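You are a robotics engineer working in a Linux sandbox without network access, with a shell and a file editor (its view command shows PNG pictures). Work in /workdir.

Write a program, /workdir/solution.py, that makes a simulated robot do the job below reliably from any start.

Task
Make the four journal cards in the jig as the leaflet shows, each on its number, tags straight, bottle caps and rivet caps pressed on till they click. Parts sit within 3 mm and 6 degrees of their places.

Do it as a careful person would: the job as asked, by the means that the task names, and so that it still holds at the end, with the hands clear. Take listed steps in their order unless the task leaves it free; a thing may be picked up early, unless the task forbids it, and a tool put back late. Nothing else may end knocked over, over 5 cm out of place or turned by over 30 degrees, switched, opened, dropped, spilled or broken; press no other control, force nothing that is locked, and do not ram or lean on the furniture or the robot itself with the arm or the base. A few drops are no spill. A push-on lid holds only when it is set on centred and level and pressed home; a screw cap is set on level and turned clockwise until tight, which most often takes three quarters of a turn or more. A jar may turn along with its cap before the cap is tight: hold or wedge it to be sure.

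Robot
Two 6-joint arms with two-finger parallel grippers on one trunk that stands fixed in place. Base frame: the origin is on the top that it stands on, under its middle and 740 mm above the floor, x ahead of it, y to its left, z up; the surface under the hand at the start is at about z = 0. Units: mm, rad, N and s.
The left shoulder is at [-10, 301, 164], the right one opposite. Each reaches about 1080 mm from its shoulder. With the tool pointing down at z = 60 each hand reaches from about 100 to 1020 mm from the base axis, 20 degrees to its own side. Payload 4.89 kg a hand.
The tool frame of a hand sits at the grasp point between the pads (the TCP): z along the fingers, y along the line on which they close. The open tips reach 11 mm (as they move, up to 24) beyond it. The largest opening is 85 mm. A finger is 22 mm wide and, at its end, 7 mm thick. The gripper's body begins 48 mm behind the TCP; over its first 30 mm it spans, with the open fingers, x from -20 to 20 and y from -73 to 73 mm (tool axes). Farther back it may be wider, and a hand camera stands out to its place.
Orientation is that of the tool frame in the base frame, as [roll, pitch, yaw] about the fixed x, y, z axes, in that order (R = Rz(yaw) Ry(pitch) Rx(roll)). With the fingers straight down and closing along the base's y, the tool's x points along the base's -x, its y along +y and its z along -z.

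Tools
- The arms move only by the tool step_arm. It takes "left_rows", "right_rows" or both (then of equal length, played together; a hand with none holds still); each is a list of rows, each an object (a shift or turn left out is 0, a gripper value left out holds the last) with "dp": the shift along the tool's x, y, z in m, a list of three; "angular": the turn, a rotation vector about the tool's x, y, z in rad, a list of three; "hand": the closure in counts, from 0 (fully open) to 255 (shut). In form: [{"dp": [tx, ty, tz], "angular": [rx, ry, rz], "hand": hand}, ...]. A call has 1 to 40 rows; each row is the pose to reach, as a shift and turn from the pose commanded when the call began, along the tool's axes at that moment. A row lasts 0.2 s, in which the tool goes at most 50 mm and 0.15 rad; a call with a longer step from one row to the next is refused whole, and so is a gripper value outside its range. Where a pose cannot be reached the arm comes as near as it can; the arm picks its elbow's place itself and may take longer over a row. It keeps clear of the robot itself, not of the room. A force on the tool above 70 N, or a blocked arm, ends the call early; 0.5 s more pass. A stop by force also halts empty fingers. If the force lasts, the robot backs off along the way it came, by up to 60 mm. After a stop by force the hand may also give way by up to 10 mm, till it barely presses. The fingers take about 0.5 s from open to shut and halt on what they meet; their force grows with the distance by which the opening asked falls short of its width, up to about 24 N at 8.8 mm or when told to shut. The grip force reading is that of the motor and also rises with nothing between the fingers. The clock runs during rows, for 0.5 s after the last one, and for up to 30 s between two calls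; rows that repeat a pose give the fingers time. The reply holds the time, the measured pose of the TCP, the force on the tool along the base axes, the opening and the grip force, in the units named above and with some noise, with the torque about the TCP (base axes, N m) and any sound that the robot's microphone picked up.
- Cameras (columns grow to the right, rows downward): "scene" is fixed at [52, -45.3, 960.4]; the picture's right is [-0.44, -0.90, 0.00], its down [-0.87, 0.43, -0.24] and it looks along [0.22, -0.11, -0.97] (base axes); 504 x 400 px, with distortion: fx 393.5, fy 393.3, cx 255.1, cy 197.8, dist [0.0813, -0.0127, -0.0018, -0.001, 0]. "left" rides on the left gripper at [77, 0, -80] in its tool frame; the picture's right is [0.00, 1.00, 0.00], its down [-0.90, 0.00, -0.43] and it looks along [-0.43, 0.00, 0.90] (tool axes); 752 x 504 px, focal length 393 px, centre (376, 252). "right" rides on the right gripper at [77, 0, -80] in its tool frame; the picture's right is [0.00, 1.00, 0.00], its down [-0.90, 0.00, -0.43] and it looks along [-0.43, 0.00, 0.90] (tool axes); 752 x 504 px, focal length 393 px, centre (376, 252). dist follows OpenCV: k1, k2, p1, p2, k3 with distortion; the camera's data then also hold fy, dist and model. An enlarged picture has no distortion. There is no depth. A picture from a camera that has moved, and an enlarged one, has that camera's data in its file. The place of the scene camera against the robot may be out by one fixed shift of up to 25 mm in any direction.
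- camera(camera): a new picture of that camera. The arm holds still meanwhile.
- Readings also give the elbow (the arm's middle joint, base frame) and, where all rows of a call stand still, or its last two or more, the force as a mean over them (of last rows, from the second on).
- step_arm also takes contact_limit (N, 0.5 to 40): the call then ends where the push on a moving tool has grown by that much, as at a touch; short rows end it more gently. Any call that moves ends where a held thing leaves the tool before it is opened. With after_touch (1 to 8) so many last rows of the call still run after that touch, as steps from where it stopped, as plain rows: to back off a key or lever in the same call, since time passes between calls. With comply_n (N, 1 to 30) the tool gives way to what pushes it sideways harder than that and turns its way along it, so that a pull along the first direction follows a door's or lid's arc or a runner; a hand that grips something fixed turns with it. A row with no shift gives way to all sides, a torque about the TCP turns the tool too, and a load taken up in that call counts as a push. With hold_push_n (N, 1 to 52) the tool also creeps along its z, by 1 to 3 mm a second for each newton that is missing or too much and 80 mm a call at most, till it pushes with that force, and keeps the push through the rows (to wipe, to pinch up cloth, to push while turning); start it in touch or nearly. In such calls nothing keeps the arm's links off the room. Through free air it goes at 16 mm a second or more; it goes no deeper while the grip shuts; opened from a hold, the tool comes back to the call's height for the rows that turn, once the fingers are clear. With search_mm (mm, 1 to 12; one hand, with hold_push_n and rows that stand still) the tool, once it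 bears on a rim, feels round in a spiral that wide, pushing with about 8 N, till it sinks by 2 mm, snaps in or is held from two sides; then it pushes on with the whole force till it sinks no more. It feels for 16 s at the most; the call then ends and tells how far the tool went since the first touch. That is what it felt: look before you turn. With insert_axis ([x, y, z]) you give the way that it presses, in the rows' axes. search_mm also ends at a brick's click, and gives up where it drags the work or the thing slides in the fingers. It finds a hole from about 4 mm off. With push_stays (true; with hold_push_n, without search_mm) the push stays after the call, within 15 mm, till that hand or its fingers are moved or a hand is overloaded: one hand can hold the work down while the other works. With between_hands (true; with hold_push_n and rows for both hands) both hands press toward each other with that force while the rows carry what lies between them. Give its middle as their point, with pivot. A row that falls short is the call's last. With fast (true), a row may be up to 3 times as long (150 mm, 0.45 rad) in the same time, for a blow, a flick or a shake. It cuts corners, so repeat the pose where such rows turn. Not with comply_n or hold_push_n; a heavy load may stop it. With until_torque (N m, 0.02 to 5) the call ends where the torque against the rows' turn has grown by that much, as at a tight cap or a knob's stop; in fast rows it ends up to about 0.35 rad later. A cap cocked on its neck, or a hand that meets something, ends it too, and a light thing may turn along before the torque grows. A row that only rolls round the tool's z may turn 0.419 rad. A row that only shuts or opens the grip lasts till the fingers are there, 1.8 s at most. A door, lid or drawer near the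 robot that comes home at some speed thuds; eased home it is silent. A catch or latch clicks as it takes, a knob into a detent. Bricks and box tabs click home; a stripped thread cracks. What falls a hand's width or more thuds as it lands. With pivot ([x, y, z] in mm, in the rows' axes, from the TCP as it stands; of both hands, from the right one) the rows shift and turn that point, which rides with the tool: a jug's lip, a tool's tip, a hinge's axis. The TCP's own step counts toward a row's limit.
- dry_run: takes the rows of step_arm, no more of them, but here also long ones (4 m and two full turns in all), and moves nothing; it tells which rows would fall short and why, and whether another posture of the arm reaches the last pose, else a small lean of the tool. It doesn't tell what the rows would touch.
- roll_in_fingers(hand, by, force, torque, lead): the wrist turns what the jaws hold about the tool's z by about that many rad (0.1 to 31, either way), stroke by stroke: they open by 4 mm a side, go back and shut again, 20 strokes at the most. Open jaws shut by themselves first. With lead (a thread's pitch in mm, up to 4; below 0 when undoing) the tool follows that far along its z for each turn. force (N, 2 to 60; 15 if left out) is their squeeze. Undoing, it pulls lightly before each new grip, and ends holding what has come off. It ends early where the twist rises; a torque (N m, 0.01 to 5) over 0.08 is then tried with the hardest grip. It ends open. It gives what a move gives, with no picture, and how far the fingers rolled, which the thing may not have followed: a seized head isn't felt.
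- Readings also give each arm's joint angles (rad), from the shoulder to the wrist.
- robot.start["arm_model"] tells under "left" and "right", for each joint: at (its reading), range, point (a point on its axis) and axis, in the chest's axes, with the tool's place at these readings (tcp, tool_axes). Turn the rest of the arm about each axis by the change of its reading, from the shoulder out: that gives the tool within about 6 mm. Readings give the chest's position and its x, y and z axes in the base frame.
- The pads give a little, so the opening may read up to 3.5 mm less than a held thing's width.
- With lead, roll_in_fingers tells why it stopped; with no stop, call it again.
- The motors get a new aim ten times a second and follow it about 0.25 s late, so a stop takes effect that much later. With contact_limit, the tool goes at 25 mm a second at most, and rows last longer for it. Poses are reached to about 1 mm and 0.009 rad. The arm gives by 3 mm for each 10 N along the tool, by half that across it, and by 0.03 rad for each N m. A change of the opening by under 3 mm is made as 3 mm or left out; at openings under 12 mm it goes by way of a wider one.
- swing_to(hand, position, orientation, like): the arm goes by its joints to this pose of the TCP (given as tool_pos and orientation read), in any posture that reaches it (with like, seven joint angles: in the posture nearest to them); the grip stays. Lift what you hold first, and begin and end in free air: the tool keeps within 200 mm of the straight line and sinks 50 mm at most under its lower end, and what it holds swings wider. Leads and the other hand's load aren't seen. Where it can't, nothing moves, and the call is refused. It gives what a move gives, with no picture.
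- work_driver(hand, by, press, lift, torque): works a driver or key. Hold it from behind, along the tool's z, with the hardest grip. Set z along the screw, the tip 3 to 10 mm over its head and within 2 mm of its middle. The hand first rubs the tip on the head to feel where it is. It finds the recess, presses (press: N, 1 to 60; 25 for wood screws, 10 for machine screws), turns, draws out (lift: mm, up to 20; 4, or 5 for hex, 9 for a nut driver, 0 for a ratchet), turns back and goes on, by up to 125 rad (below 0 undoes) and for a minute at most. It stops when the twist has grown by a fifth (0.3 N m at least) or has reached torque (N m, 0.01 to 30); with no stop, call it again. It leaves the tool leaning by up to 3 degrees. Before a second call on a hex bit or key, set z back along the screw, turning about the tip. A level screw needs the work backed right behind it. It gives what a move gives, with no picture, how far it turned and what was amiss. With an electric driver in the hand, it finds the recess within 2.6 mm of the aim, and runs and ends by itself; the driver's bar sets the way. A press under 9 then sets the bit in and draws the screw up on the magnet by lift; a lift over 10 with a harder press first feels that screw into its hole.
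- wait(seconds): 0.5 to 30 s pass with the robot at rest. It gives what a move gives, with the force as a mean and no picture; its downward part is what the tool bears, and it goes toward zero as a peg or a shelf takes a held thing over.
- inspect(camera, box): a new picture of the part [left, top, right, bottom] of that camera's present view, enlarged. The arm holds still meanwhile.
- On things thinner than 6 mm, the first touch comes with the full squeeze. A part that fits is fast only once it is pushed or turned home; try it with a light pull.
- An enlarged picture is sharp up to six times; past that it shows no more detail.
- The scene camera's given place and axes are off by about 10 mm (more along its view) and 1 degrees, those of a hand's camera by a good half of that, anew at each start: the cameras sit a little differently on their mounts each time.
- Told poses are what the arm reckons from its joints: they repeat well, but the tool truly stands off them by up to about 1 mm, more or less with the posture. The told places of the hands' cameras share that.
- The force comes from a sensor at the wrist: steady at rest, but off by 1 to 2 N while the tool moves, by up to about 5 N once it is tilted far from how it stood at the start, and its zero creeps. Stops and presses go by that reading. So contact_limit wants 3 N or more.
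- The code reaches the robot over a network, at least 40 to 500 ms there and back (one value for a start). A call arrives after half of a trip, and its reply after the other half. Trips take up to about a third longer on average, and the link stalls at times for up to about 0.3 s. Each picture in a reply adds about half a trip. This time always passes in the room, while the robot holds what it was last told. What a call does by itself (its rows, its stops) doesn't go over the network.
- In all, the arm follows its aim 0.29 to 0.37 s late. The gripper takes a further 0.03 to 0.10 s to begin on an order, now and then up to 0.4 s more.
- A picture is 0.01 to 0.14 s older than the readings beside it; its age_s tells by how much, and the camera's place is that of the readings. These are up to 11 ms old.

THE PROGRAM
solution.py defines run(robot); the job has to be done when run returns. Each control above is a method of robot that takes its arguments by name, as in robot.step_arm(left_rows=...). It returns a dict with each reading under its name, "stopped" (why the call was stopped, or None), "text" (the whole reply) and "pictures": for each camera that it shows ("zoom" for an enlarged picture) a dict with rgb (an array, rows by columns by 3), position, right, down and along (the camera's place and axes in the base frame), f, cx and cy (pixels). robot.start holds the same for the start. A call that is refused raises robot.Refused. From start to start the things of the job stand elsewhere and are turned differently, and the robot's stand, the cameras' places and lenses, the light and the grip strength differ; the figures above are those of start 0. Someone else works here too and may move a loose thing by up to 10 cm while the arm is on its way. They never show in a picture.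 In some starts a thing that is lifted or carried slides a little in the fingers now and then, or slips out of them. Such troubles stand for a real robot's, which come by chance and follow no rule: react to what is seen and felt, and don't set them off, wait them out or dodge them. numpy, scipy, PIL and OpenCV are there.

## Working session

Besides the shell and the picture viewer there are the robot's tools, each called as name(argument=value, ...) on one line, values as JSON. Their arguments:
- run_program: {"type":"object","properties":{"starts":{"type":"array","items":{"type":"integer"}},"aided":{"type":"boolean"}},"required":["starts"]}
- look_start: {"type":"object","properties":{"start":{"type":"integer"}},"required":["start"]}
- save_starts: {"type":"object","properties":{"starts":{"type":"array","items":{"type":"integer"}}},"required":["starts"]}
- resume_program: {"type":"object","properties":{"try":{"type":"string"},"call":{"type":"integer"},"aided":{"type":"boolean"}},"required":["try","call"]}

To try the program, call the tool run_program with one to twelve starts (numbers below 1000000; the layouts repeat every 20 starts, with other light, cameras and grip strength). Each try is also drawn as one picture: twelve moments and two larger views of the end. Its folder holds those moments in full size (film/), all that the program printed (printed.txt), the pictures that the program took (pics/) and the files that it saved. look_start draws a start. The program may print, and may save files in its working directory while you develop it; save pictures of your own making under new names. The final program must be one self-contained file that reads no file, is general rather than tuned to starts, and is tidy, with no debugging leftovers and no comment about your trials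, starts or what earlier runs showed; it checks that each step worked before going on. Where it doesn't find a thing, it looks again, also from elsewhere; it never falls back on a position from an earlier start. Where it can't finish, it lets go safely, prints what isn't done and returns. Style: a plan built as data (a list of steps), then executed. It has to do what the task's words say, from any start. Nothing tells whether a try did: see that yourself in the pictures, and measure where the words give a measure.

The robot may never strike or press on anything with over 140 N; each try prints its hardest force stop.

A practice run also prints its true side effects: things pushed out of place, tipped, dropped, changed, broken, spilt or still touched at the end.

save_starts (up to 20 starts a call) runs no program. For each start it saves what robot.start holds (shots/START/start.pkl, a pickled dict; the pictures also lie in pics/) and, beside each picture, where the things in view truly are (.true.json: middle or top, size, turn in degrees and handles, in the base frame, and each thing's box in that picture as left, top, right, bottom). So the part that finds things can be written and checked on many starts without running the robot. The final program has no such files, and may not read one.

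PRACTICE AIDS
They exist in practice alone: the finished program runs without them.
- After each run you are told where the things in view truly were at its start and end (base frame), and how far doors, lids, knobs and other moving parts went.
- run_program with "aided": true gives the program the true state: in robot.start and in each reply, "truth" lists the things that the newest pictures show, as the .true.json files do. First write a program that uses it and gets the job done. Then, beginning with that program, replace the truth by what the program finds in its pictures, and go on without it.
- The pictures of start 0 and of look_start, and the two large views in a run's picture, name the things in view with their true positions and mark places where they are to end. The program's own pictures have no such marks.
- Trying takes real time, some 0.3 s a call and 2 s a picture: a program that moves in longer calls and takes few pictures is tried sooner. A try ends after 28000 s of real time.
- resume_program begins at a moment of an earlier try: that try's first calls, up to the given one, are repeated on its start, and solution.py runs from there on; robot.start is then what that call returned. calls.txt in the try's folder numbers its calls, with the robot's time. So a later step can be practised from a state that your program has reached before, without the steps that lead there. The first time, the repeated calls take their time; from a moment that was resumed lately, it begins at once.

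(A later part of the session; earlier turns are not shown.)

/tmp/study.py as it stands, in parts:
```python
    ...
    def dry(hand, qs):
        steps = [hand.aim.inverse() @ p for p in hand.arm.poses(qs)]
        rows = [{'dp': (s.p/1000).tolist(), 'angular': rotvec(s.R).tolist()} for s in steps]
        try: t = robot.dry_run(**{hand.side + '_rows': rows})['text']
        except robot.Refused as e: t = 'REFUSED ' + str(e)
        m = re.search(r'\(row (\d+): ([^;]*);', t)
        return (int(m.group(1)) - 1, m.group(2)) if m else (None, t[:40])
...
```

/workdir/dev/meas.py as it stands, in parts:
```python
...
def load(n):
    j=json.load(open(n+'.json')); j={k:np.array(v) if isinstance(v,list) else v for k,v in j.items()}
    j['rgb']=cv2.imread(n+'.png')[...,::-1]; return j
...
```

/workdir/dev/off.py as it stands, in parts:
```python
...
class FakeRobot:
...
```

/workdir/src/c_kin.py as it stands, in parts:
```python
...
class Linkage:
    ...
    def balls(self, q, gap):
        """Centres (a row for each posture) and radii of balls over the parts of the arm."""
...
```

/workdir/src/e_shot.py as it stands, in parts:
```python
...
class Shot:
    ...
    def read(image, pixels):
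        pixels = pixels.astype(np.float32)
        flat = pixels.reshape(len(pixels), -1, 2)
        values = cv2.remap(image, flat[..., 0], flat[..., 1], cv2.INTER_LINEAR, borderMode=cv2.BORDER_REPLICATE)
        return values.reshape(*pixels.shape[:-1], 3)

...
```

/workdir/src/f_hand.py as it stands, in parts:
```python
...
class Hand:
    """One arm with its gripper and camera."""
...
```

```bash
cd /workdir && cat src/i_work.py dev/dbg.py dev/off.py dev/stats.py
```

```text
# ---------------------------------------------------------------- the steps

SQUEEZE = 4.5
RELEASE = 7.0
NUDGES = [(0, 0), (0, 0), (0.8, 0), (-0.8, 0), (0, 0.8), (0, -0.8)]
PRESS_FORCES = (20, 28, 36)
ATTEMPTS = 8


@dataclass
class Step:
    """Put a part on the card with this number, or a card into its pocket."""
    kind: Kind
    number: int
    place: Pose             # in the frame of the card or pocket
    after: Kind = None      # what has to be on that card already
    label: object = None

    def __str__(self):
        return f'card {self.number}' if self.kind is CARD else f'{self.kind.name} on card {self.number}'


class Fitter:
    """Carries out steps in a surveyed cell."""

    def __init__(self, cell):
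        self.cell = cell
        self.last_seen = {}
        self.origin = None
        self.failed_tools = []

    def base(self, step):
        return self.cell.pockets[step.number] if step.kind is CARD else self.cell.placed[CARD, step.number]

    def seat(self, step):
        return self.base(step).pose @ step.place

    def perform(self, step):
        """Do a step, trying again after mishaps; gives None or the reason why it is not done."""
        if step.after and (step.after, step.number) not in self.cell.placed:
            return f'the {step.after.name} under it is missing'
        self.failed_tools, reason = [], None
        for _ in range(ATTEMPTS):
            try:
                if (step.kind, step.number) not in self.cell.placed:
                    hand, spin = self.take(step)
                    self.put(hand, step, spin)
                return self.press(step) if HANDLING[step.kind].loose else None
            except Missing as trouble:
                return str(trouble)
            except Trouble as trouble:
                reason = str(trouble)
                self.free_hand()
        return reason

    def free_hand(self):
        """After a mishap: lay a held part back, note where a dropped one fell, and lift the fingers."""
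        hand = self.cell.active
        with suppress(Trouble):
            if hand.load:
                hand.check_grip()
                tool = self.origin @ hand.hold.tool
                self.cell.travel(hand, hovering(tool))
                self.lower(hand, tool, 10, 4)
                self.cell.loose.insert(0, self.let_go(hand))
        if hand.load:
            part = self.let_go(hand)
            self.last_seen[part.kind] = part.pose.p
            self.cell.phantoms = []
        with suppress(Trouble):
            hand.rise()

    # ---- choosing

    def strain(self, hand, tools, gaps, without=None):
        """The cost of working in each of these poses; infinite where the arm does not fit."""
        obstacles = self.cell.obstacles(hand, self.cell.near(tools[0].p, 220, without))
        lifted = [tool.shifted(2 * UP) for tool in tools]
        fingers, rest = np.min([hand.clearance(lifted, gap, obstacles) for gap in gaps]
                               + [hand.clearance([hovering(tool) for tool in tools], gaps[0], obstacles)], axis=0)
        cost = 3 * np.maximum(0, 2.6 - fingers) + np.maximum(0, 24 - rest) / 8 + (hand is not self.cell.active) / 2
        return np.where((fingers > 1) & (rest > 0), cost, np.inf)

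    def choose(self, part, seat):
        """The hand and hold that suit both the part where it lies and its seat, and the turn to give it."""
        way, holds, options = HANDLING[part.kind], HOLDS[part.kind], []
        picks = [part.pose @ hold.tool for hold in holds]
        puts = [seat @ hold.tool for hold in holds]
        if part.kind is not CARD:
            puts = [tool.shifted(max(way.loose, tips_below(tool, way.width, seat.p[2])) * UP) for tool in puts]
        failures = [sum(np.dot(tool.apart(other), [1, 30]) < 12 for other in self.failed_tools) for tool in picks]
        for hand in (hand for hand in self.cell.hands if hand.aligned):
            picking = self.strain(hand, picks, (way.width + way.play, way.width), part) + 2 * np.array(failures)
            putting = self.strain(hand, puts, (way.width + RELEASE,), part)
            angles = [np.array([hand.arm.joints(tool) for tool in tools]) for tools in (picks, puts)]
            for i, j in itertools.product(*(np.flatnonzero(np.isfinite(cost)) for cost in (picking, putting))):
                if i == j or part.kind.round and holds[i].family == holds[j].family:
                    turning = abs(angles[0][i, 5] - angles[1][j, 5]) + abs(angles[0][i, 5] - hand.angles[5])
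                    cost = picking[i] + putting[j] + holds[i].cost + 0.1 * turning + (i != j and part.kind is not RIVET)
                    options.append((cost, hand, holds[i], holds[j].heading - holds[i].heading))
        if not options:
            self.cell.loose.sort(key=lambda other: other is not part)
            raise Trouble(f'neither hand can get at the {part}')
        return min(options, key=lambda option: option[0])[1:]

    # ---- taking

    def find(self, step):
        matches = [part for part in self.cell.loose if part.kind is step.kind and part.label == step.label]
        if matches and step.kind not in self.last_seen:
            return matches[-1]
        try:
            return self.cell.search(step.kind, step.label, self.last_seen.pop(step.kind, self.seat(step).p))
        except Missing:
            if not matches:
                raise
            return matches[-1]

    def lose(self, part):
        self.last_seen[part.kind] = part.pose.p
        self.cell.phantoms.append(part.pose.p)
        raise Trouble(f'the {part} is not where it was')

    def take(self, step):
        """Pick up the part for a step; gives the hand and the turn that the part is to get."""
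        cell, way = self.cell, HANDLING[step.kind]
        part, opening = self.find(step), way.width + way.play
        for _ in range(3):
            before = part.pose
            hand, hold, spin = self.choose(part, self.seat(step))
            shots = cell.view_twice(hand, part, part.pose @ hold.tool, opening)
            if not cell.locate(part, shots) or part.label != step.label:
                cell.loose.remove(part)
                self.lose(part)
            if np.dot(part.pose.apart(before), [1, 30]) < 4:
                break
        tool = part.pose @ hold.tool
        self.failed_tools.append(tool)
        hand.settle(tool.shifted(-(part.kind.height + 6) * tool.R[:, 2]))
        if hand.feel(tool, 4):
            if hand.pose.apart(tool)[0] > 3:
                raise Trouble(f'the fingers met something on their way to the {part}')
            hand.play([hand.aim.shifted((0.7 + tip_reach(way.width) - tip_reach(opening)) * UP)] * 2)
        hand.grip(way.width - SQUEEZE)
        if not -3 < hand.gap - way.width < 2:
            hand.grip(opening)
            raise Trouble(f'the fingers did not close squarely on the {part}')
        cell.loose.remove(part)
        hand.load, hand.hold, self.origin = part, replace(hold, tool=part.pose.inverse() @ hand.pose), part.pose
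        hand.rise()
        return hand, spin

    # ---- putting

    def gauge(self, hand, shot):
        """Measure how the part sits in the fingers."""
        part = hand.load
        part.pose = expected = hand.carried
        share = fit(part, [shot], LEVEL, 2)
        if share < 0.55 or abs((part.pose.p - expected.p) @ hand.pose.R[:, 0]) > 0.9:
            level, part.pose = (share, part.pose), expected
            share, part.pose = max(level, (fit(part, [shot], LOOSE, 5), part.pose), key=lambda trial: trial[0])
        if share < 0.4:
            raise Trouble(f'the {part} sits askew in the fingers')
        hand.hold.tool = part.pose.inverse() @ hand.pose

    def lower(self, hand, tool, lead, force):
        """Come straight down on a pose till something is felt; gives the height above it at the end."""
        hand.settle(tool.shifted((lead + 3) * UP))
        hand.feel(tool.shifted(-1.5 * UP), force)
        return hand.pose.p[2] - tool.p[2]

    def let_go(self, hand):
        part, hand.load = hand.load, None
        part.pose = hand.carried
        hand.grip(hand.hold.width + RELEASE)
        return part

    def put(self, hand, step, spin):
        cell, way, base = self.cell, HANDLING[step.kind], self.base(step)
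        turned = Pose.flat(0, 0, 0, spin)
        shots = cell.view_twice(hand, base, self.seat(step) @ turned @ hand.hold.tool)
        if fit(base, shots, LEVEL, 3, cell.cover(base)) < 0.25:
            raise Trouble(f'the {base} cannot be made out')
        shot = shots[-1]
        for offset in NUDGES:
            self.gauge(hand, shot)
            tool = (self.seat(step) @ turned @ hand.hold.tool).shifted([*offset, 0])
            hand.heard = ''
            if self.lower(hand, tool, way.lead, 7) < way.engaged:
                break
            hand.rise()
            shot = hand.shoot(frame(hand.load, hand.carried))
        else:
            raise Trouble(f'the {hand.load} does not go down into its place')
        part = cell.placed[step.kind, step.number] = self.let_go(hand)
        part.pose = (self.seat(step) @ turned).shifted(way.loose * UP)
        self.confirm(hand, step)

    def seated(self, step, part):
        off = self.seat(step).inverse() @ part.pose
        yaw = wrap(off.yaw, DAISY.period if part.kind is DAISY else 2 * np.pi) if part.kind.period else 0
        return (np.hypot(*off.p[:2]) < 1.6 and abs(off.p[2] - HANDLING[part.kind].loose / 2) < 2.2
                and abs(yaw) < 3 * DEG and off.R[2, 2] > np.cos(5 * DEG))

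    def confirm(self, hand, step):
        """Look at a part that has just been let go; if it is off its seat, it counts as loose again."""
        cell, part = self.cell, self.cell.placed[step.kind, step.number]
        hand.rise()
        if fit(part, [hand.shoot(frame(part))], LEVEL, 2, cell.cover(part)) > 0.55 and self.seated(step, part):
            return
        found = cell.locate(part, cell.view_twice(hand, part, hand.aim))
        if found and self.seated(step, part):
            return
        del cell.placed[step.kind, step.number]
        if not found:
            self.lose(part)
        cell.loose.append(part)
        raise Trouble(f'the {part} did not settle in its place')

    def press(self, step):
        """Press a cap home with the shut fingertips; gives None once it has clicked."""
        cell, part = self.cell, self.cell.placed[step.kind, step.number]
        tools = [Pose(part.top + tip_reach(0) * UP, pointing(heading * DEG)) for heading in range(0, 360, 15)]
        _, hand, tool = min(((cost + 0.3 * hand.effort(tool), hand, tool) for hand in cell.hands
                             for cost, tool in zip(self.strain(hand, tools, (0,), part), tools) if np.isfinite(cost)),
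                            key=lambda option: option[0], default=(0, None, None))
        if hand is None:
            return 'neither hand can press it'
        for force in PRESS_FORCES:
            if 'snap' in cell.active.heard:
                break
            hand.heard = ''
            cell.travel(hand, hovering(tool), 0)
            hand.settle(tool.shifted(4 * UP), 0.8)
            hand.feel(tool.shifted(-(5 + force / 2) * UP), force)
            hand.rise()
        part.pose = Pose(self.seat(step).p, part.pose.R)
        return None if 'snap' in cell.active.heard else 'it did not click'


NUMBERS = (8, 5, 3, 9)
COLOURS = ('yellow', 'white', 'orange', 'pink')
PLAN = [
    *(Step(CARD, n, Pose.flat(0, 0, POCKET.height), label=n) for n in NUMBERS),
    *(Step(DAISY, n, Pose.flat(*DAISY_POST, 3), CARD, colour) for n, colour in zip(NUMBERS, COLOURS)),
    *(Step(CAP, n, Pose.flat(*DAISY_POST, 6), DAISY) for n in NUMBERS),
    *(Step(TAG, n, Pose.flat(TAG_POST[0] - TAG_HOLE, TAG_POST[1], 3), CARD) for n in NUMBERS),
    *(Step(RIVET, n, Pose.flat(*TAG_POST, 6), TAG) for n in NUMBERS)]


def run(robot):
    cell = Cell(robot)
    try:
        cell.survey()
    except Trouble as trouble:
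        print(f'Not done: no card is made, because {trouble}.')
        return
    fitter = Fitter(cell)
    faults = [(step, fitter.perform(step)) for step in PLAN]
    with suppress(Trouble):
        cell.park(cell.active)
    for step, fault in faults:
        if fault:
            print(f'Not done: {step} ({fault}).')
    if not any(fault for _, fault in faults):
        print('All four cards are made.')

import pickle, time, traceback, sys
_run = run
def run(robot):
    np.set_printoptions(precision=2, suppress=True, linewidth=200)
    log = open('log.txt', 'w'); G = globals(); state = dict(n=0, t=0, cell=None, truth=None); shots = []; known = {}
    def say(*a): print(f"[{state['n']} {state['t']:.0f}s]", *a, file=log, flush=True)
    def fmt(P): return f'{P.p} yaw {P.yaw/DEG:.1f} tilt {np.arccos(np.clip(P.R[2, 2], -1, 1))/DEG:.1f}'
    def tfmt(t): return f"{t['name']} {t['centre']} yaw {t['yaw']} tilt {t.get('tilt')}"
    def truth_near(p, name=''):
        ts = [t for t in state['truth'] or [] if 'centre' in t and name.split()[0] in t['name']]
        return ' TRUE ' + tfmt(min(ts, key=lambda t: np.linalg.norm(t['centre'] - p))) if ts else ''
    class Spy:
        start, Refused = robot.start, robot.Refused
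        def step_arm(s, **k):
            r = robot.step_arm(**k); state['n'] += 1; state['t'] = r['time_s']
            if r['stopped'] and 'as much as was asked' not in r['stopped']: say('   STOP', r['stopped'][:200])
            if r.get('heard'): say('   heard', r['heard'])
            for l in r['text'].split('\n'):
                if 'out of reach' in l: say('   ', l[:220])
            return r
        def inspect(s, **k):
            state['n'] += 1; r = robot.inspect(**k); state['truth'] = r.get('truth'); return r
        def __getattr__(s, name):
            def call(**k):
                state['n'] += 1; return getattr(robot, name)(**k)
            return call
    def wrapm(owner, name, after=None, before=None):
        if owner is not None and not hasattr(owner, name): return
        old = G[name] if owner is None else getattr(owner, name)
        def new(*a, **k):
            b = before(*a, **k) if before else None
            r = old(*a, **k)
            if after: after(r, b, *a, **k)
            return r
        G.__setitem__(name, new) if owner is None else setattr(owner, name, new)
    def init(s, *a):
        Exception.__init__(s, *a); h = state['cell'].active; say('!! TROUBLE', type(s).__name__, *a, '| gap', h.gap, 'at', h.pose.p); state['troubles'] = state.get('troubles', 0) + 1
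    Trouble.__init__ = init
    def keep(s, b, h, *a):
        s.index = len(shots)
        shots.append(dict(rgb=None, told=(s.told.p, s.told.R), f=s.focal, middle=s.middle, side=h.side, gap=h.gap, tool=(h.pose.p, h.pose.R),
                          load=h.load and (h.load.kind.name, h.carried.p, h.carried.R), n=state['n'], truth=state['truth']))
    wrapm(Hand, 'shoot', keep)
    fits = []
    def onfit(r, b, t, sh, slack, *a):
        state['fit'] = r; fits.append((t.kind.name, [s.index for s in sh], slack, t.pose.p, t.pose.R, r, sys._getframe(2).f_code.co_name))
    wrapm(None, 'fit', onfit)
    def dump(name):
        c = state['cell']
        pickle.dump(dict(shots=shots, fits=fits, cal={h.side: (h.correction.p, h.correction.R, h.white) for h in c.hands}, tiles=c.tiles, ntall=len(c.tall),
                         things=[(t.kind.name, t.pose.p, t.pose.R, t.label) for t in c.loose + list(c.pockets.values()) + list(c.placed.values())],
                         solids=[(s.pose.p, s.pose.R, s.size, s.round) for s in c.tall + c.low]), open(name, 'wb'))
    wrapm(Cell, '__init__', lambda r, b, c, *a: state.update(cell=c))
    wrapm(Cell, 'align', lambda r, b, c, h, j, o: say('align', h.side, h.aligned, h.correction.p, rotvec(h.correction.R)*1000, fmt(j.pose)))
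    wrapm(Cell, 'survey', lambda r, b, c: (dump('survey.pkl'), say('survey', [sum(p.kind is k for p in c.loose) for k in HANDLING], [p.pose.p[:2].round().tolist() for p in c.loose if p.kind is RIVET])))
    wrapm(Cell, 'search', lambda r, b, *a: say('  search found', r, fmt(r.pose), truth_near(r.pose.p, r.kind.name), 'shot', len(shots)-1))
    wrapm(Cell, 'locate', lambda r, b, c, p, s: say('  locate', r, p, fmt(p.pose), 'was', b.p, 'shares', [round(float(f[5]), 2) for f in fits[b.k:]][:6], 'shots', [x.index for x in s], truth_near(p.pose.p, p.kind.name)),
          lambda c, p, s: (lambda P: (setattr(P, 'k', len(fits)), P)[1])(Pose(p.pose.p, p.pose.R)))
    wrapm(Fitter, 'perform', lambda r, b, f, s: r and say('== FAILED', s, r), lambda f, s: say('==', s))
    wrapm(Fitter, 'choose', lambda r, b, *a: say('  choose', r[0].side, round(r[1].heading/DEG), np.array(r[1].family), 'spin', round(r[2]/DEG)))
    wrapm(Fitter, 'take', lambda r, b, *a: say('  taken gap', r[0].gap))
    def gauged(r, b, f, h, shot):
        say('  gauge d_tool', h.pose.R.T @ (h.carried.p - b.p), 'rot', h.pose.R.T @ rotvec(h.carried.R @ b.R.T)/DEG, 'shares', [round(float(x[5]), 2) for x in fits[b.k:]], 'shot', shot.index, 'base', fits[b.k-1][3], round(float(fits[b.k-1][5]), 2), 'carried', fmt(h.carried), truth_near(h.carried.p, h.load.kind.name))
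    wrapm(Fitter, 'gauge', gauged, lambda f, h, s: (lambda P: (setattr(P, 'k', len(fits)), P)[1])(h.carried))
    wrapm(Hand, 'settle', lambda r, b, h, t, *a: state.update(settled=(h.pose.p - t.p, state['n'] - b)), lambda *a: state['n'])
    wrapm(Hand, 'feel', lambda r, b, h, t, lim: say('  feel', lim, r, 'settled', *state['settled'], 'end', h.pose.p - t.p, 'z', h.pose.p[2], 'F', h.force))
    wrapm(Fitter, 'seated', lambda r, b, f, s, p: say('  seated', r, fmt(f.seat(s).inverse() @ p.pose), 'share', round(float(state['fit']), 2), 'shot', len(shots)-1, truth_near(p.pose.p, p.kind.name)))
    t = time.time()
    try:
        _run(Spy())
        if 'truth' in robot.start:
            c = state['cell']; c.viewpoints = []; mid = np.mean([p.pose.p for p in c.pockets.values()], axis=0)
            s = c.look(mid, np.array([90, 110]), 330); c.park(c.active)
            for x in state['truth']:
                if 'centre' in x and np.abs(x['centre'] - mid)[:2].max() < 125: say('END', tfmt(x), x['foot_top_z'])
    except Exception: say(traceback.format_exc()); raise
    finally:
        dump('state.pkl')
        print('troubles', state.get('troubles', 0), 'real', round(time.time()-t))
import glob, json, pickle, sys, time
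exec(''.join(open(f).read() for f in sorted(glob.glob('/workdir/src/*.py'))))
np.set_printoptions(precision=2, suppress=True, linewidth=200)
class FakeRobot:
    def __init__(s, k=0): s.start = pickle.load(open(f'/workdir/shots/{k%40}/start.pkl', 'rb'))
def loadshot(name, gap=85, hand=None, correction=None):
    name = name.replace('.png', '')
    j = json.load(open(name+'.json')); j['rgb'] = cv2.imread(name+'.png')[..., ::-1]
    hand = hand or Hand(FakeRobot(), 'left'); hand.gap = gap
    if correction is not None: hand.correction = correction
    s = Shot(j, hand, []); s.blockers = hand.blockers(s.told @ CAMERA_MOUNT.inverse()); return s
def canvas(shot, k=1, gamma=1.0):
    im = (255*(shot.rgb[..., ::-1]/255)**gamma).astype(np.uint8)
    return cv2.resize(im, None, fx=k, fy=k, interpolation=cv2.INTER_CUBIC)
def dots(im, shot, P, col=(0, 255, 0), k=1, r=1):
    for u, v in (shot.project(np.reshape(P, (-1, 3)))+.5)*k-.5: cv2.circle(im, (int(round(u)), int(round(v))), r, col, -1)
def draw(im, shot, thing, col=(0, 255, 0), k=1, r=0):
    P = thing.pose @ shot.outline(thing.kind, thing.pose)[:, :3]; ok = shot.shows(P)
    dots(im, shot, P[ok], col, k, r); dots(im, shot, P[~ok], (0, 0, 255), k, r)
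def sheet(ims, cols, out='/workdir/tmp/a.png', w=None):
    if w: ims = [cv2.resize(i, (w, w*i.shape[0]//i.shape[1]), interpolation=cv2.INTER_AREA) for i in ims]
    while len(ims) % cols: ims.append(ims[0]*0)
    cv2.imwrite(out, np.vstack([np.hstack(ims[i:i+cols]) for i in range(0, len(ims), cols)]))
CAL0 = nudge(np.array([-0.61, -1.56, -8.94, 0.00336, 0.00439, 0.00723]))
def loadstate(run, only=None):
    st = pickle.load(open(f'/workdir/runs/{run}/state.pkl', 'rb'))
    hands = {s: Hand(FakeRobot(int(run.split('start')[1])), s) for s in ('left', 'right')}
    for s, h in hands.items(): h.correction = Pose(*st['cal'][s][:2]); h.white = st['cal'][s][2]; h.gap = 85
    shots = []
    files = sorted(glob.glob(f'/workdir/runs/{run}/pics/*_zoom.png'), key=lambda f: int(f.split('/')[-1].split('_')[0]))
    st['files'] = files
    for k, d in enumerate(st['shots']):
        if only is not None and k not in only: shots.append(None); continue
        if d['rgb'] is None: d['rgb'] = cv2.imread(files[k])[..., ::-1]
        p, R = d['told']; h = hands[d['side']]; h.gap = d.get('gap', 85)
        s = Shot(dict(rgb=d['rgb'], position=p, right=R[:, 0], down=R[:, 1], along=R[:, 2], f=d['f'], cx=d['middle'][0]+.5, cy=d['middle'][1]+.5), h, [])
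        s.blockers = h.blockers(s.told @ CAMERA_MOUNT.inverse()); shots.append(s)
    return st, hands, shots
def drawsolid(im, s, so, col=(255, 0, 255), k=1):
    p, R, size, _ = so; P = Pose(p, R); h = np.array(size, float)/2
    if max(size) > 1000: return
    c = loop([(h[0], h[1]), (-h[0], h[1]), (-h[0], -h[1]), (h[0], -h[1])], size[2], 4)[:, :3]
    dots(im, s, P @ c, col, k, 0)
import sys, re, glob, collections
puts = collections.defaultdict(list); tr = collections.Counter()
for f in sorted(glob.glob(f'/workdir/runs/{sys.argv[1]}_start*/log.txt')):
    k = f.split('start')[1].split('/')[0]; kind = ch = None; prev = None
    for l in open(f):
        m = re.search(r'== (card|daisy|bottle|tag|rivet)', l)
        if m: kind = m.group(1)
        m = re.search(r'choose (\w+) (\S+) \[\s*(\S+)', l)
        if m: ch = m.group(1)[0] + str(int(float(m.group(3))))
        if 'taken gap' in l: puts[kind].append([k, ch]); carrying = True
        m = re.search(r'feel (\S+) (\w+) .* end \[\s*(\S+)\s+(\S+)\s+(\S+)\s*\]', l)
        if m and prev and 'gauge' in prev: puts[kind][-1].append(round(float(m.group(5)) - 1.5, 1))
        m = re.search(r'TROUBLE (.*) \|', l)
        if m and 'neither' not in l: tr[k + ' ' + m.group(1)] += 1
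        if 'heard' not in l and 'STOP' not in l: prev = l
for kind, v in puts.items():
    first = [p[2] for p in v if len(p) > 2]
    print(kind, len(v), 'first heights', sorted(first)[::max(1, len(first)//12)], max(first))
    print('    multi', [p for p in v if len(p) != 3])
for t, n in tr.items(): print(n, t)
```

View /workdir/start0/pics/000_scene.png

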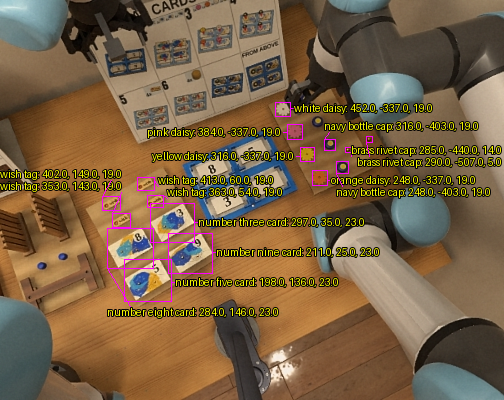

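```bash
cd /workdir && cat dev/t_dry.py; ls runs/019_start1 runs/019_start1/film; ls runs | tail -30; sed -n 278,293p src/e_shot.py
```

```text
exec(open('/workdir/dev/off.py').read())
import re, collections
rows = []
cnt = collections.Counter()
for k in (8, 10):
    hand = Hand(FakeRobot(k), 'right')
    for ang, z, lean, heading, poses, t in pickle.load(open(f'/workdir/runs/018_start{k}/dry.pkl', 'rb')):
        m = re.search(r'\(row (\d+): ([^;]*);', t)
        cnt[m.group(2) if m else t[:60]] += 1
        if not m: continue
        n = int(m.group(1)) - 1
        if n < 6: cnt['early'] += 1; continue
        P = Pose(*poses[n-1]); q = hand.arm.joints(P); P2 = Pose(*poses[n]); q2 = hand.arm.joints(P2)
        if not np.isfinite(q2).all(): cnt['nan'] += 1; continue
        b = hand.arm.balls(q, 85)
        d = {}
        for one in ('wrist', 'body', 'fingers'):
            for two in ('column', 'arm'):
                if (one, two) == ('wrist', 'arm'): c2, r2 = b[two][0][0][:7], b[two][1][:7]
                else: c2, r2 = b[two][0][0], b[two][1]
                d[one[0]+two[0]] = (cdist(b[one][0][0], c2) - b[one][1][:, None] - r2).min()
        d['fc2'] = (cdist(b['arm'][0][0][-8:], b['column'][0][0]) - 42 - b['column'][1]).min()
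        rows.append((m.group(2)[-12:], round(ang/DEG), z, lean, round(heading), np.hypot(*(P.p-hand.arm.base)[:2]), q, d))
print(cnt)
rows.sort(key=lambda r: (r[0], r[6][2]))
for r in rows[::5]: print(*r[:5], round(r[5]), r[6], {k: round(v) for k, v in r[7].items()})
pickle.dump(rows, open('/workdir/tmp/dry.pkl', 'wb'))
print(hand.arm.limits)
runs/019_start1:
calls.txt
film
film.png
log.txt
pics
printed.txt
solution.py
state.pkl
survey.pkl

runs/019_start1/film:
00_0s.png
01_28s.png
02_74s.png
03_102s.png
04_134s.png
05_171s.png
06_241s.png
07_301s.png
08_377s.png
09_465s.png
10_641s.png
11_735s.png
015_start0
015_start13
015_start14
015_start15
015_start5
015_start7
016_start0
017_start0
018_start10
018_start8
019_start0
019_start1
019_start10
019_start11
019_start2
019_start3
019_start4
019_start5
019_start6
019_start7
019_start8
019_start9
020_start12
020_start13
020_start14
020_start15
020_start16
020_start17
020_start18
020_start19
        return True
    if thing.kind is CAP:
        disc, skirt = (np.median(tint(shot, thing, radius), axis=0) for radius in (4, 9.5))
        return disc[2] < 0.5 * disc[0] and skirt[2] > 1.2 * skirt[0]
    if thing.kind is TAG:
        eyelet, body = (np.median(tint(shot, thing, radius, TAG_HOLE), axis=0) for radius in (4, 6.2))
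        return eyelet[1] < 0.66 * eyelet[0] and 0.7 < body[1] / body[0] < 1.05
    dome = np.vstack([tint(shot, thing, radius, z=7) for radius in (0.8, 2, 3.2, 4.4)])
    red, green, blue = np.median(dome, axis=0)
    return green - blue > 0.37 * red and dome[:, 1].max() > 1.45 * np.percentile(dome[:, 1], 20)


def spot(shot, kind, centre, reach):
    """The parts of a kind that a shot shows near centre and at about its height, the clearest first."""
    found, cell = [], 1.5 if kind is CARD else 1.0
    for pose, score in seek(shot, kind, centre, reach, cell, count=8):
```

```bash
cd /workdir && cat > dev/t_mast.py <<'EOF'
exec(open('/workdir/dev/off.py').read())
import collections
cnt = collections.Counter(); rows=[]
for k in range(12,20):
    R = FakeRobot(k); hands = {s: Hand(R, s) for s in ('left','right')}
    for side, q, q2, reason in pickle.load(open(f'/workdir/runs/020_start{k}/dry.pkl','rb')):
        cnt[side, reason if q2 is not None else None] += 1
        rows.append((k, hands[side], q, q2, reason))
print(cnt)
def dists(h, q):
    b = h.arm.balls(q, 85); d = {}
    for name,(c,r) in b.items():
        c = c[0]; dd = np.hypot(c[:,0], c[:,1]) - r; i = dd.argmin(); d[name] = (dd[i], c[i])
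    n = min(d, key=lambda n: d[n][0])
    s = {}
    for one in ('wrist','body','fingers'):
        for two in ('column','arm'):
            c2, r2 = b[two][0][0], b[two][1]
            if (one,two)==('wrist','arm'): c2,r2=c2[:7],r2[:7]
            s[one[0]+two[0]] = round((cdist(b[one][0][0], c2) - b[one][1][:,None]-r2).min())
    return n, round(d[n][0]), d[n][1].round(), s
out=[]
for k,h,q,q2,reason in rows:
    if q2 is not None and np.isfinite(q2).all(): out.append((h.side, reason[-25:], round(float(q[2]),2), *dists(h,q), dists(h,q2)[1]))
out.sort(key=lambda r:(r[0], r[1], r[4]))
for r in out[::max(1,len(out)//70)]: print(*r)
EOF
python dev/t_mast.py
```

```text
Counter({('left', None): 438, ('right', None): 349, ('left', 'the arm would meet the other arm'): 246, ('left', "the arm would meet the robot's body"): 82, ('right', "the arm would meet the robot's body"): 43, ('right', 'the arm would meet the other arm'): 42})
left  would meet the other arm 2.05 wrist -15 [ 31.   3. 321.] {'wc': 256, 'wa': 231, 'bc': 365, 'ba': 117, 'fc': 419, 'fa': 222} -16
left  would meet the other arm 1.02 arm -2 [ 25.  52. 416.] {'wc': 503, 'wa': 273, 'bc': 548, 'ba': 54, 'fc': 613, 'fa': 168} -2
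left  would meet the other arm 0.83 arm 2 [ 44.  43. 404.] {'wc': 533, 'wa': 277, 'bc': 678, 'ba': 122, 'fc': 728, 'fa': 240} 2
left  would meet the other arm 0.97 arm 5 [ 55.  35. 391.] {'wc': 512, 'wa': 277, 'bc': 661, 'ba': 108, 'fc': 711, 'fa': 203} 5
left  would meet the other arm 0.49 arm 8 [ 66.  13. 349.] {'wc': 571, 'wa': 273, 'bc': 617, 'ba': 121, 'fc': 642, 'fa': 228} 7
left  would meet the other arm 1.15 arm 11 [ 27.  66. 435.] {'wc': 478, 'wa': 274, 'bc': 575, 'ba': 76, 'fc': 608, 'fa': 165} 11
left  would meet the other arm 0.93 arm 14 [ 14.  73. 442.] {'wc': 517, 'wa': 274, 'bc': 601, 'ba': 80, 'fc': 663, 'fa': 154} 14
left  would meet the other arm 1.99 wrist 17 [ 59. -22. 262.] {'wc': 275, 'wa': 244, 'bc': 410, 'ba': 72, 'fc': 495, 'fa': 205} 16
left  would meet the other arm 0.99 arm 22 [  6.  82. 452.] {'wc': 507, 'wa': 274, 'bc': 620, 'ba': 78, 'fc': 659, 'fa': 172} 22
left  would meet the other arm 1.0 arm 24 [ 22.  81. 453.] {'wc': 506, 'wa': 275, 'bc': 613, 'ba': 80, 'fc': 671, 'fa': 213} 24
left  would meet the other arm 1.19 arm 30 [ 15.  89. 460.] {'wc': 472, 'wa': 275, 'bc': 553, 'ba': 69, 'fc': 640, 'fa': 187} 30
left  would meet the other arm 1.67 wrist 35 [-38. -72. 394.] {'wc': 362, 'wa': 275, 'bc': 485, 'ba': 60, 'fc': 531, 'fa': 143} 35
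left  would meet the other arm 1.24 arm 38 [ 40.  89. 464.] {'wc': 461, 'wa': 274, 'bc': 546, 'ba': 105, 'fc': 579, 'fa': 205} 38
left  would meet the other arm 0.95 arm 42 [ 42.  93. 468.] {'wc': 519, 'wa': 274, 'bc': 481, 'ba': 86, 'fc': 481, 'fa': 205} 42
left  would meet the other arm 1.36 arm 45 [ 31. 100. 475.] {'wc': 439, 'wa': 273, 'bc': 413, 'ba': 86, 'fc': 456, 'fa': 162} 44
left  would meet the other arm 1.3 arm 46 [ 45.  96. 472.] {'wc': 449, 'wa': 277, 'bc': 554, 'ba': 112, 'fc': 647, 'fa': 205} 46
left  would meet the other arm 1.14 arm 48 [ 22. 105. 479.] {'wc': 480, 'wa': 275, 'bc': 589, 'ba': 96, 'fc': 627, 'fa': 184} 47
left  would meet the other arm 2.06 wrist 51 [ 97.  -0. 233.] {'wc': 254, 'wa': 233, 'bc': 413, 'ba': 112, 'fc': 503, 'fa': 223} 50
left  would meet the other arm 1.32 arm 52 [ 30. 107. 482.] {'wc': 446, 'wa': 273, 'bc': 464, 'ba': 95, 'fc': 481, 'fa': 204} 51
left  would meet the other arm 1.99 wrist 54 [ 99. -18. 266.] {'wc': 274, 'wa': 243, 'bc': 425, 'ba': 113, 'fc': 484, 'fa': 213} 54
left  would meet the other arm 1.64 wrist 56 [ 93. -42. 483.] {'wc': 371, 'wa': 273, 'bc': 395, 'ba': 124, 'fc': 455, 'fa': 225} 56
left  would meet the other arm 1.76 arm 58 [ 46. 109. 485.] {'wc': 342, 'wa': 278, 'bc': 495, 'ba': 120, 'fc': 598, 'fa': 217} 58
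left  would meet the other arm 1.05 arm 60 [ 47. 110. 485.] {'wc': 501, 'wa': 274, 'bc': 462, 'ba': 108, 'fc': 501, 'fa': 201} 59
left  would meet the other arm 1.78 wrist 62 [ 84. -68. 344.] {'wc': 334, 'wa': 265, 'bc': 363, 'ba': 120, 'fc': 387, 'fa': 221} 61
left  would meet the other arm 1.67 wrist 64 [ 72. -83. 390.] {'wc': 361, 'wa': 272, 'bc': 448, 'ba': 99, 'fc': 487, 'fa': 195} 64
left  would meet the other arm 1.97 wrist 65 [109. -21. 271.] {'wc': 278, 'wa': 245, 'bc': 406, 'ba': 111, 'fc': 495, 'fa': 202} 65
left  would meet the other arm 1.48 arm 67 [ 27. 124. 497.] {'wc': 409, 'wa': 274, 'bc': 482, 'ba': 81, 'fc': 511, 'fa': 203} 67
left  would meet the other arm 1.5 arm 68 [ 24. 126. 499.] {'wc': 404, 'wa': 275, 'bc': 491, 'ba': 84, 'fc': 527, 'fa': 170} 68
left  would meet the other arm 1.55 arm 69 [  9. 129. 499.] {'wc': 392, 'wa': 280, 'bc': 500, 'ba': 61, 'fc': 614, 'fa': 171} 69
left  would meet the other arm 1.96 wrist 71 [115. -21. 291.] {'wc': 283, 'wa': 247, 'bc': 424, 'ba': 111, 'fc': 472, 'fa': 228} 71
left  would meet the other arm 1.51 arm 72 [ 54. 121. 496.] {'wc': 401, 'wa': 276, 'bc': 506, 'ba': 132, 'fc': 543, 'fa': 240} 72
left  would meet the other arm 1.58 arm 73 [ 10. 132. 502.] {'wc': 384, 'wa': 277, 'bc': 507, 'ba': 80, 'fc': 562, 'fa': 170} 73
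left  would meet the other arm 1.7 wrist 76 [  64. -104.  307.] {'wc': 354, 'wa': 270, 'bc': 420, 'ba': 41, 'fc': 451, 'fa': 149} 76
left  would meet the other arm 1.84 wrist 80 [106. -67. 261.] {'wc': 315, 'wa': 261, 'bc': 403, 'ba': 111, 'fc': 515, 'fa': 212} 79
left  would meet the other arm 1.62 arm 81 [ 36. 137. 509.] {'wc': 374, 'wa': 280, 'bc': 527, 'ba': 104, 'fc': 585, 'fa': 202} 81
left  would meet the other arm 1.7 arm 83 [  9. 142. 510.] {'wc': 354, 'wa': 274, 'bc': 447, 'ba': 84, 'fc': 556, 'fa': 163} 83
left  would meet the other arm 1.85 wrist 84 [108. -73. 206.] {'wc': 315, 'wa': 265, 'bc': 472, 'ba': 103, 'fc': 542, 'fa': 193} 84
left  would meet the other arm 1.22 arm 87 [ 70. 130. 504.] {'wc': 468, 'wa': 273, 'bc': 465, 'ba': 135, 'fc': 521, 'fa': 246} 87
left  would meet the other arm 1.91 wrist 91 [131. -40. 270.] {'wc': 297, 'wa': 256, 'bc': 412, 'ba': 113, 'fc': 526, 'fa': 208} 90
left  would meet the other arm 1.51 wrist 93 [112. -81. 487.] {'wc': 403, 'wa': 273, 'bc': 435, 'ba': 124, 'fc': 458, 'fa': 227} 92
left  would meet the other arm 1.63 arm 95 [ 15. 154. 520.] {'wc': 372, 'wa': 275, 'bc': 467, 'ba': 98, 'fc': 502, 'fa': 186} 94
left  would meet the other arm 1.45 arm 98 [  1. 158. 521.] {'wc': 415, 'wa': 277, 'bc': 501, 'ba': 94, 'fc': 613, 'fa': 179} 98
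left  would meet the other arm 1.85 arm 102 [ 44. 156. 524.] {'wc': 314, 'wa': 264, 'bc': 468, 'ba': 118, 'fc': 531, 'fa': 231} 102
left  would meet the other arm 1.66 arm 103 [ 24. 161. 526.] {'wc': 365, 'wa': 274, 'bc': 429, 'ba': 111, 'fc': 506, 'fa': 204} 103
left  would meet the other arm 1.79 arm 108 [ 47. 162. 528.] {'wc': 330, 'wa': 267, 'bc': 447, 'ba': 126, 'fc': 488, 'fa': 244} 108
left  would meet the other arm 1.71 arm 112 [ 17. 171. 532.] {'wc': 352, 'wa': 271, 'bc': 441, 'ba': 102, 'fc': 474, 'fa': 193} 112
left  would meet the other arm 1.65 arm 121 [ 19. 180. 539.] {'wc': 367, 'wa': 274, 'bc': 448, 'ba': 102, 'fc': 478, 'fa': 208} 121
left  would meet the other arm 1.8 arm 125 [ 34. 182. 541.] {'wc': 328, 'wa': 264, 'bc': 418, 'ba': 132, 'fc': 443, 'fa': 259} 125
left  would meet the other arm 1.62 arm 138 [ 28. 196. 549.] {'wc': 373, 'wa': 275, 'bc': 443, 'ba': 134, 'fc': 514, 'fa': 240} 138
left  would meet the other arm 1.46 wrist 160 [ 180. -101.  462.] {'wc': 415, 'wa': 273, 'bc': 448, 'ba': 141, 'fc': 504, 'fa': 254} 159
left uld meet the robot's body 2.03 wrist -27 [ 18.  -5. 263.] {'wc': 261, 'wa': 235, 'bc': 390, 'ba': 64, 'fc': 423, 'fa': 129} -28
left uld meet the robot's body 2.14 wrist -23 [-11.  20. 367.] {'wc': 228, 'wa': 212, 'bc': 332, 'ba': 77, 'fc': 362, 'fa': 176} -23
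left uld meet the robot's body 2.16 wrist -11 [ 32.  14. 199.] {'wc': 224, 'wa': 212, 'bc': 380, 'ba': 79, 'fc': 447, 'fa': 182} -12
left uld meet the robot's body 0.8 arm -6 [ 45.  30. 383.] {'wc': 537, 'wa': 273, 'bc': 592, 'ba': 83, 'fc': 618, 'fa': 196} -6
left uld meet the robot's body 0.56 arm -2 [ 54.  22. 367.] {'wc': 567, 'wa': 274, 'bc': 579, 'ba': 101, 'fc': 591, 'fa': 215} -3
left uld meet the robot's body 0.74 arm 1 [ 59.  16. 355.] {'wc': 548, 'wa': 274, 'bc': 564, 'ba': 51, 'fc': 576, 'fa': 138} 1
left uld meet the robot's body 0.8 arm 5 [ 64.  11. 345.] {'wc': 538, 'wa': 278, 'bc': 659, 'ba': 100, 'fc': 779, 'fa': 202} 4
left uld meet the robot's body 0.62 arm 6 [ 65.   9. 339.] {'wc': 558, 'wa': 274, 'bc': 670, 'ba': 123, 'fc': 710, 'fa': 235} 6
left uld meet the robot's body 0.54 arm 8 [ 68.   6. 333.] {'wc': 571, 'wa': 275, 'bc': 525, 'ba': 82, 'fc': 533, 'fa': 167} 8
left uld meet the robot's body 0.47 arm 11 [ 70.   3. 325.] {'wc': 573, 'wa': 273, 'bc': 630, 'ba': 78, 'fc': 655, 'fa': 191} 10
left uld meet the robot's body 1.02 arm 13 [ 48.  55. 421.] {'wc': 502, 'wa': 274, 'bc': 605, 'ba': 111, 'fc': 639, 'fa': 235} 13
left uld meet the robot's body 0.56 arm 14 [ 74.  -0. 315.] {'wc': 565, 'wa': 274, 'bc': 655, 'ba': 129, 'fc': 752, 'fa': 243} 13
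left uld meet the robot's body 1.23 arm 25 [ 50.  69. 440.] {'wc': 464, 'wa': 280, 'bc': 619, 'ba': 121, 'fc': 686, 'fa': 243} 25
left uld meet the robot's body 0.63 arm 31 [ 89.  19. 358.] {'wc': 558, 'wa': 273, 'bc': 613, 'ba': 128, 'fc': 633, 'fa': 245} 30
left uld meet the robot's body 0.77 arm 35 [ 92.  23. 366.] {'wc': 540, 'wa': 274, 'bc': 608, 'ba': 137, 'fc': 705, 'fa': 255} 34
left uld meet the robot's body 1.17 arm 48 [ 87.  63. 431.] {'wc': 475, 'wa': 275, 'bc': 568, 'ba': 139, 'fc': 613, 'fa': 269} 47
right  would meet the other arm 1.14 arm 16 [ 35. -67. 437.] {'wc': 481, 'wa': 274, 'bc': 552, 'ba': 89, 'fc': 619, 'fa': 168} 16
right  would meet the other arm 1.28 arm 44 [ 39. -97. 472.] {'wc': 453, 'wa': 273, 'bc': 484, 'ba': 94, 'fc': 502, 'fa': 222} 44
right  would meet the other arm 1.33 arm 52 [  31. -107.  482.] {'wc': 443, 'wa': 274, 'bc': 504, 'ba': 93, 'fc': 532, 'fa': 193} 52
right  would meet the other arm 1.44 arm 62 [  35. -117.  491.] {'wc': 419, 'wa': 278, 'bc': 555, 'ba': 96, 'fc': 602, 'fa': 182} 62
right  would meet the other arm 1.55 arm 74 [  22. -133.  504.] {'wc': 391, 'wa': 279, 'bc': 529, 'ba': 81, 'fc': 575, 'fa': 158} 75
right  would meet the other arm 1.04 arm 90 [  25. -148.  516.] {'wc': 501, 'wa': 273, 'bc': 540, 'ba': 132, 'fc': 569, 'fa': 245} 90
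right  would meet the other arm 1.44 arm 109 [   9. -169.  530.] {'wc': 418, 'wa': 275, 'bc': 478, 'ba': 97, 'fc': 584, 'fa': 185} 109
right  would meet the other arm 1.54 arm 124 [  21. -183.  541.] {'wc': 393, 'wa': 276, 'bc': 475, 'ba': 108, 'fc': 552, 'fa': 231} 124
right uld meet the robot's body 2.2 wrist -16 [ 29.   8. 237.] {'wc': 212, 'wa': 203, 'bc': 338, 'ba': 93, 'fc': 442, 'fa': 178} -17
right uld meet the robot's body 2.48 arm 8 [  8. -67. 433.] {'wc': 115, 'wa': 128, 'bc': 19, 'ba': 90, 'fc': 22, 'fa': 113} 7
right uld meet the robot's body 2.22 arm 43 [-67. -79. 423.] {'wc': 174, 'wa': 177, 'bc': 76, 'ba': 79, 'fc': 46, 'fa': 65} 42
right uld meet the robot's body 2.43 arm 101 [  79. -141.  512.] {'wc': 130, 'wa': 144, 'bc': 28, 'ba': 85, 'fc': 23, 'fa': 107} 101
right uld meet the robot's body 2.55 arm 127 [ -64. -176.  517.] {'wc': 106, 'wa': 107, 'bc': 17, 'ba': 94, 'fc': 31, 'fa': 130} 126
right uld meet the robot's body 2.6 arm 148 [ -78. -190.  297.] {'wc': 82, 'wa': 91, 'bc': 22, 'ba': 85, 'fc': 26, 'fa': 154} 147
right uld meet the robot's body 2.69 arm 184 [ -65. -233.  429.] {'wc': 56, 'wa': 63, 'bc': 13, 'ba': 91, 'fc': 56, 'fa': 135} 183
right uld meet the robot's body 2.54 body 218 [ 120. -209.  155.] {'wc': 108, 'wa': 108, 'bc': 43, 'ba': 94, 'fc': 31, 'fa': 163} 218
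right uld meet the robot's body 2.72 column 228 [   8. -292.  164.] {'wc': 49, 'wa': 49, 'bc': 21, 'ba': 89, 'fc': 55, 'fa': 164} 228
```

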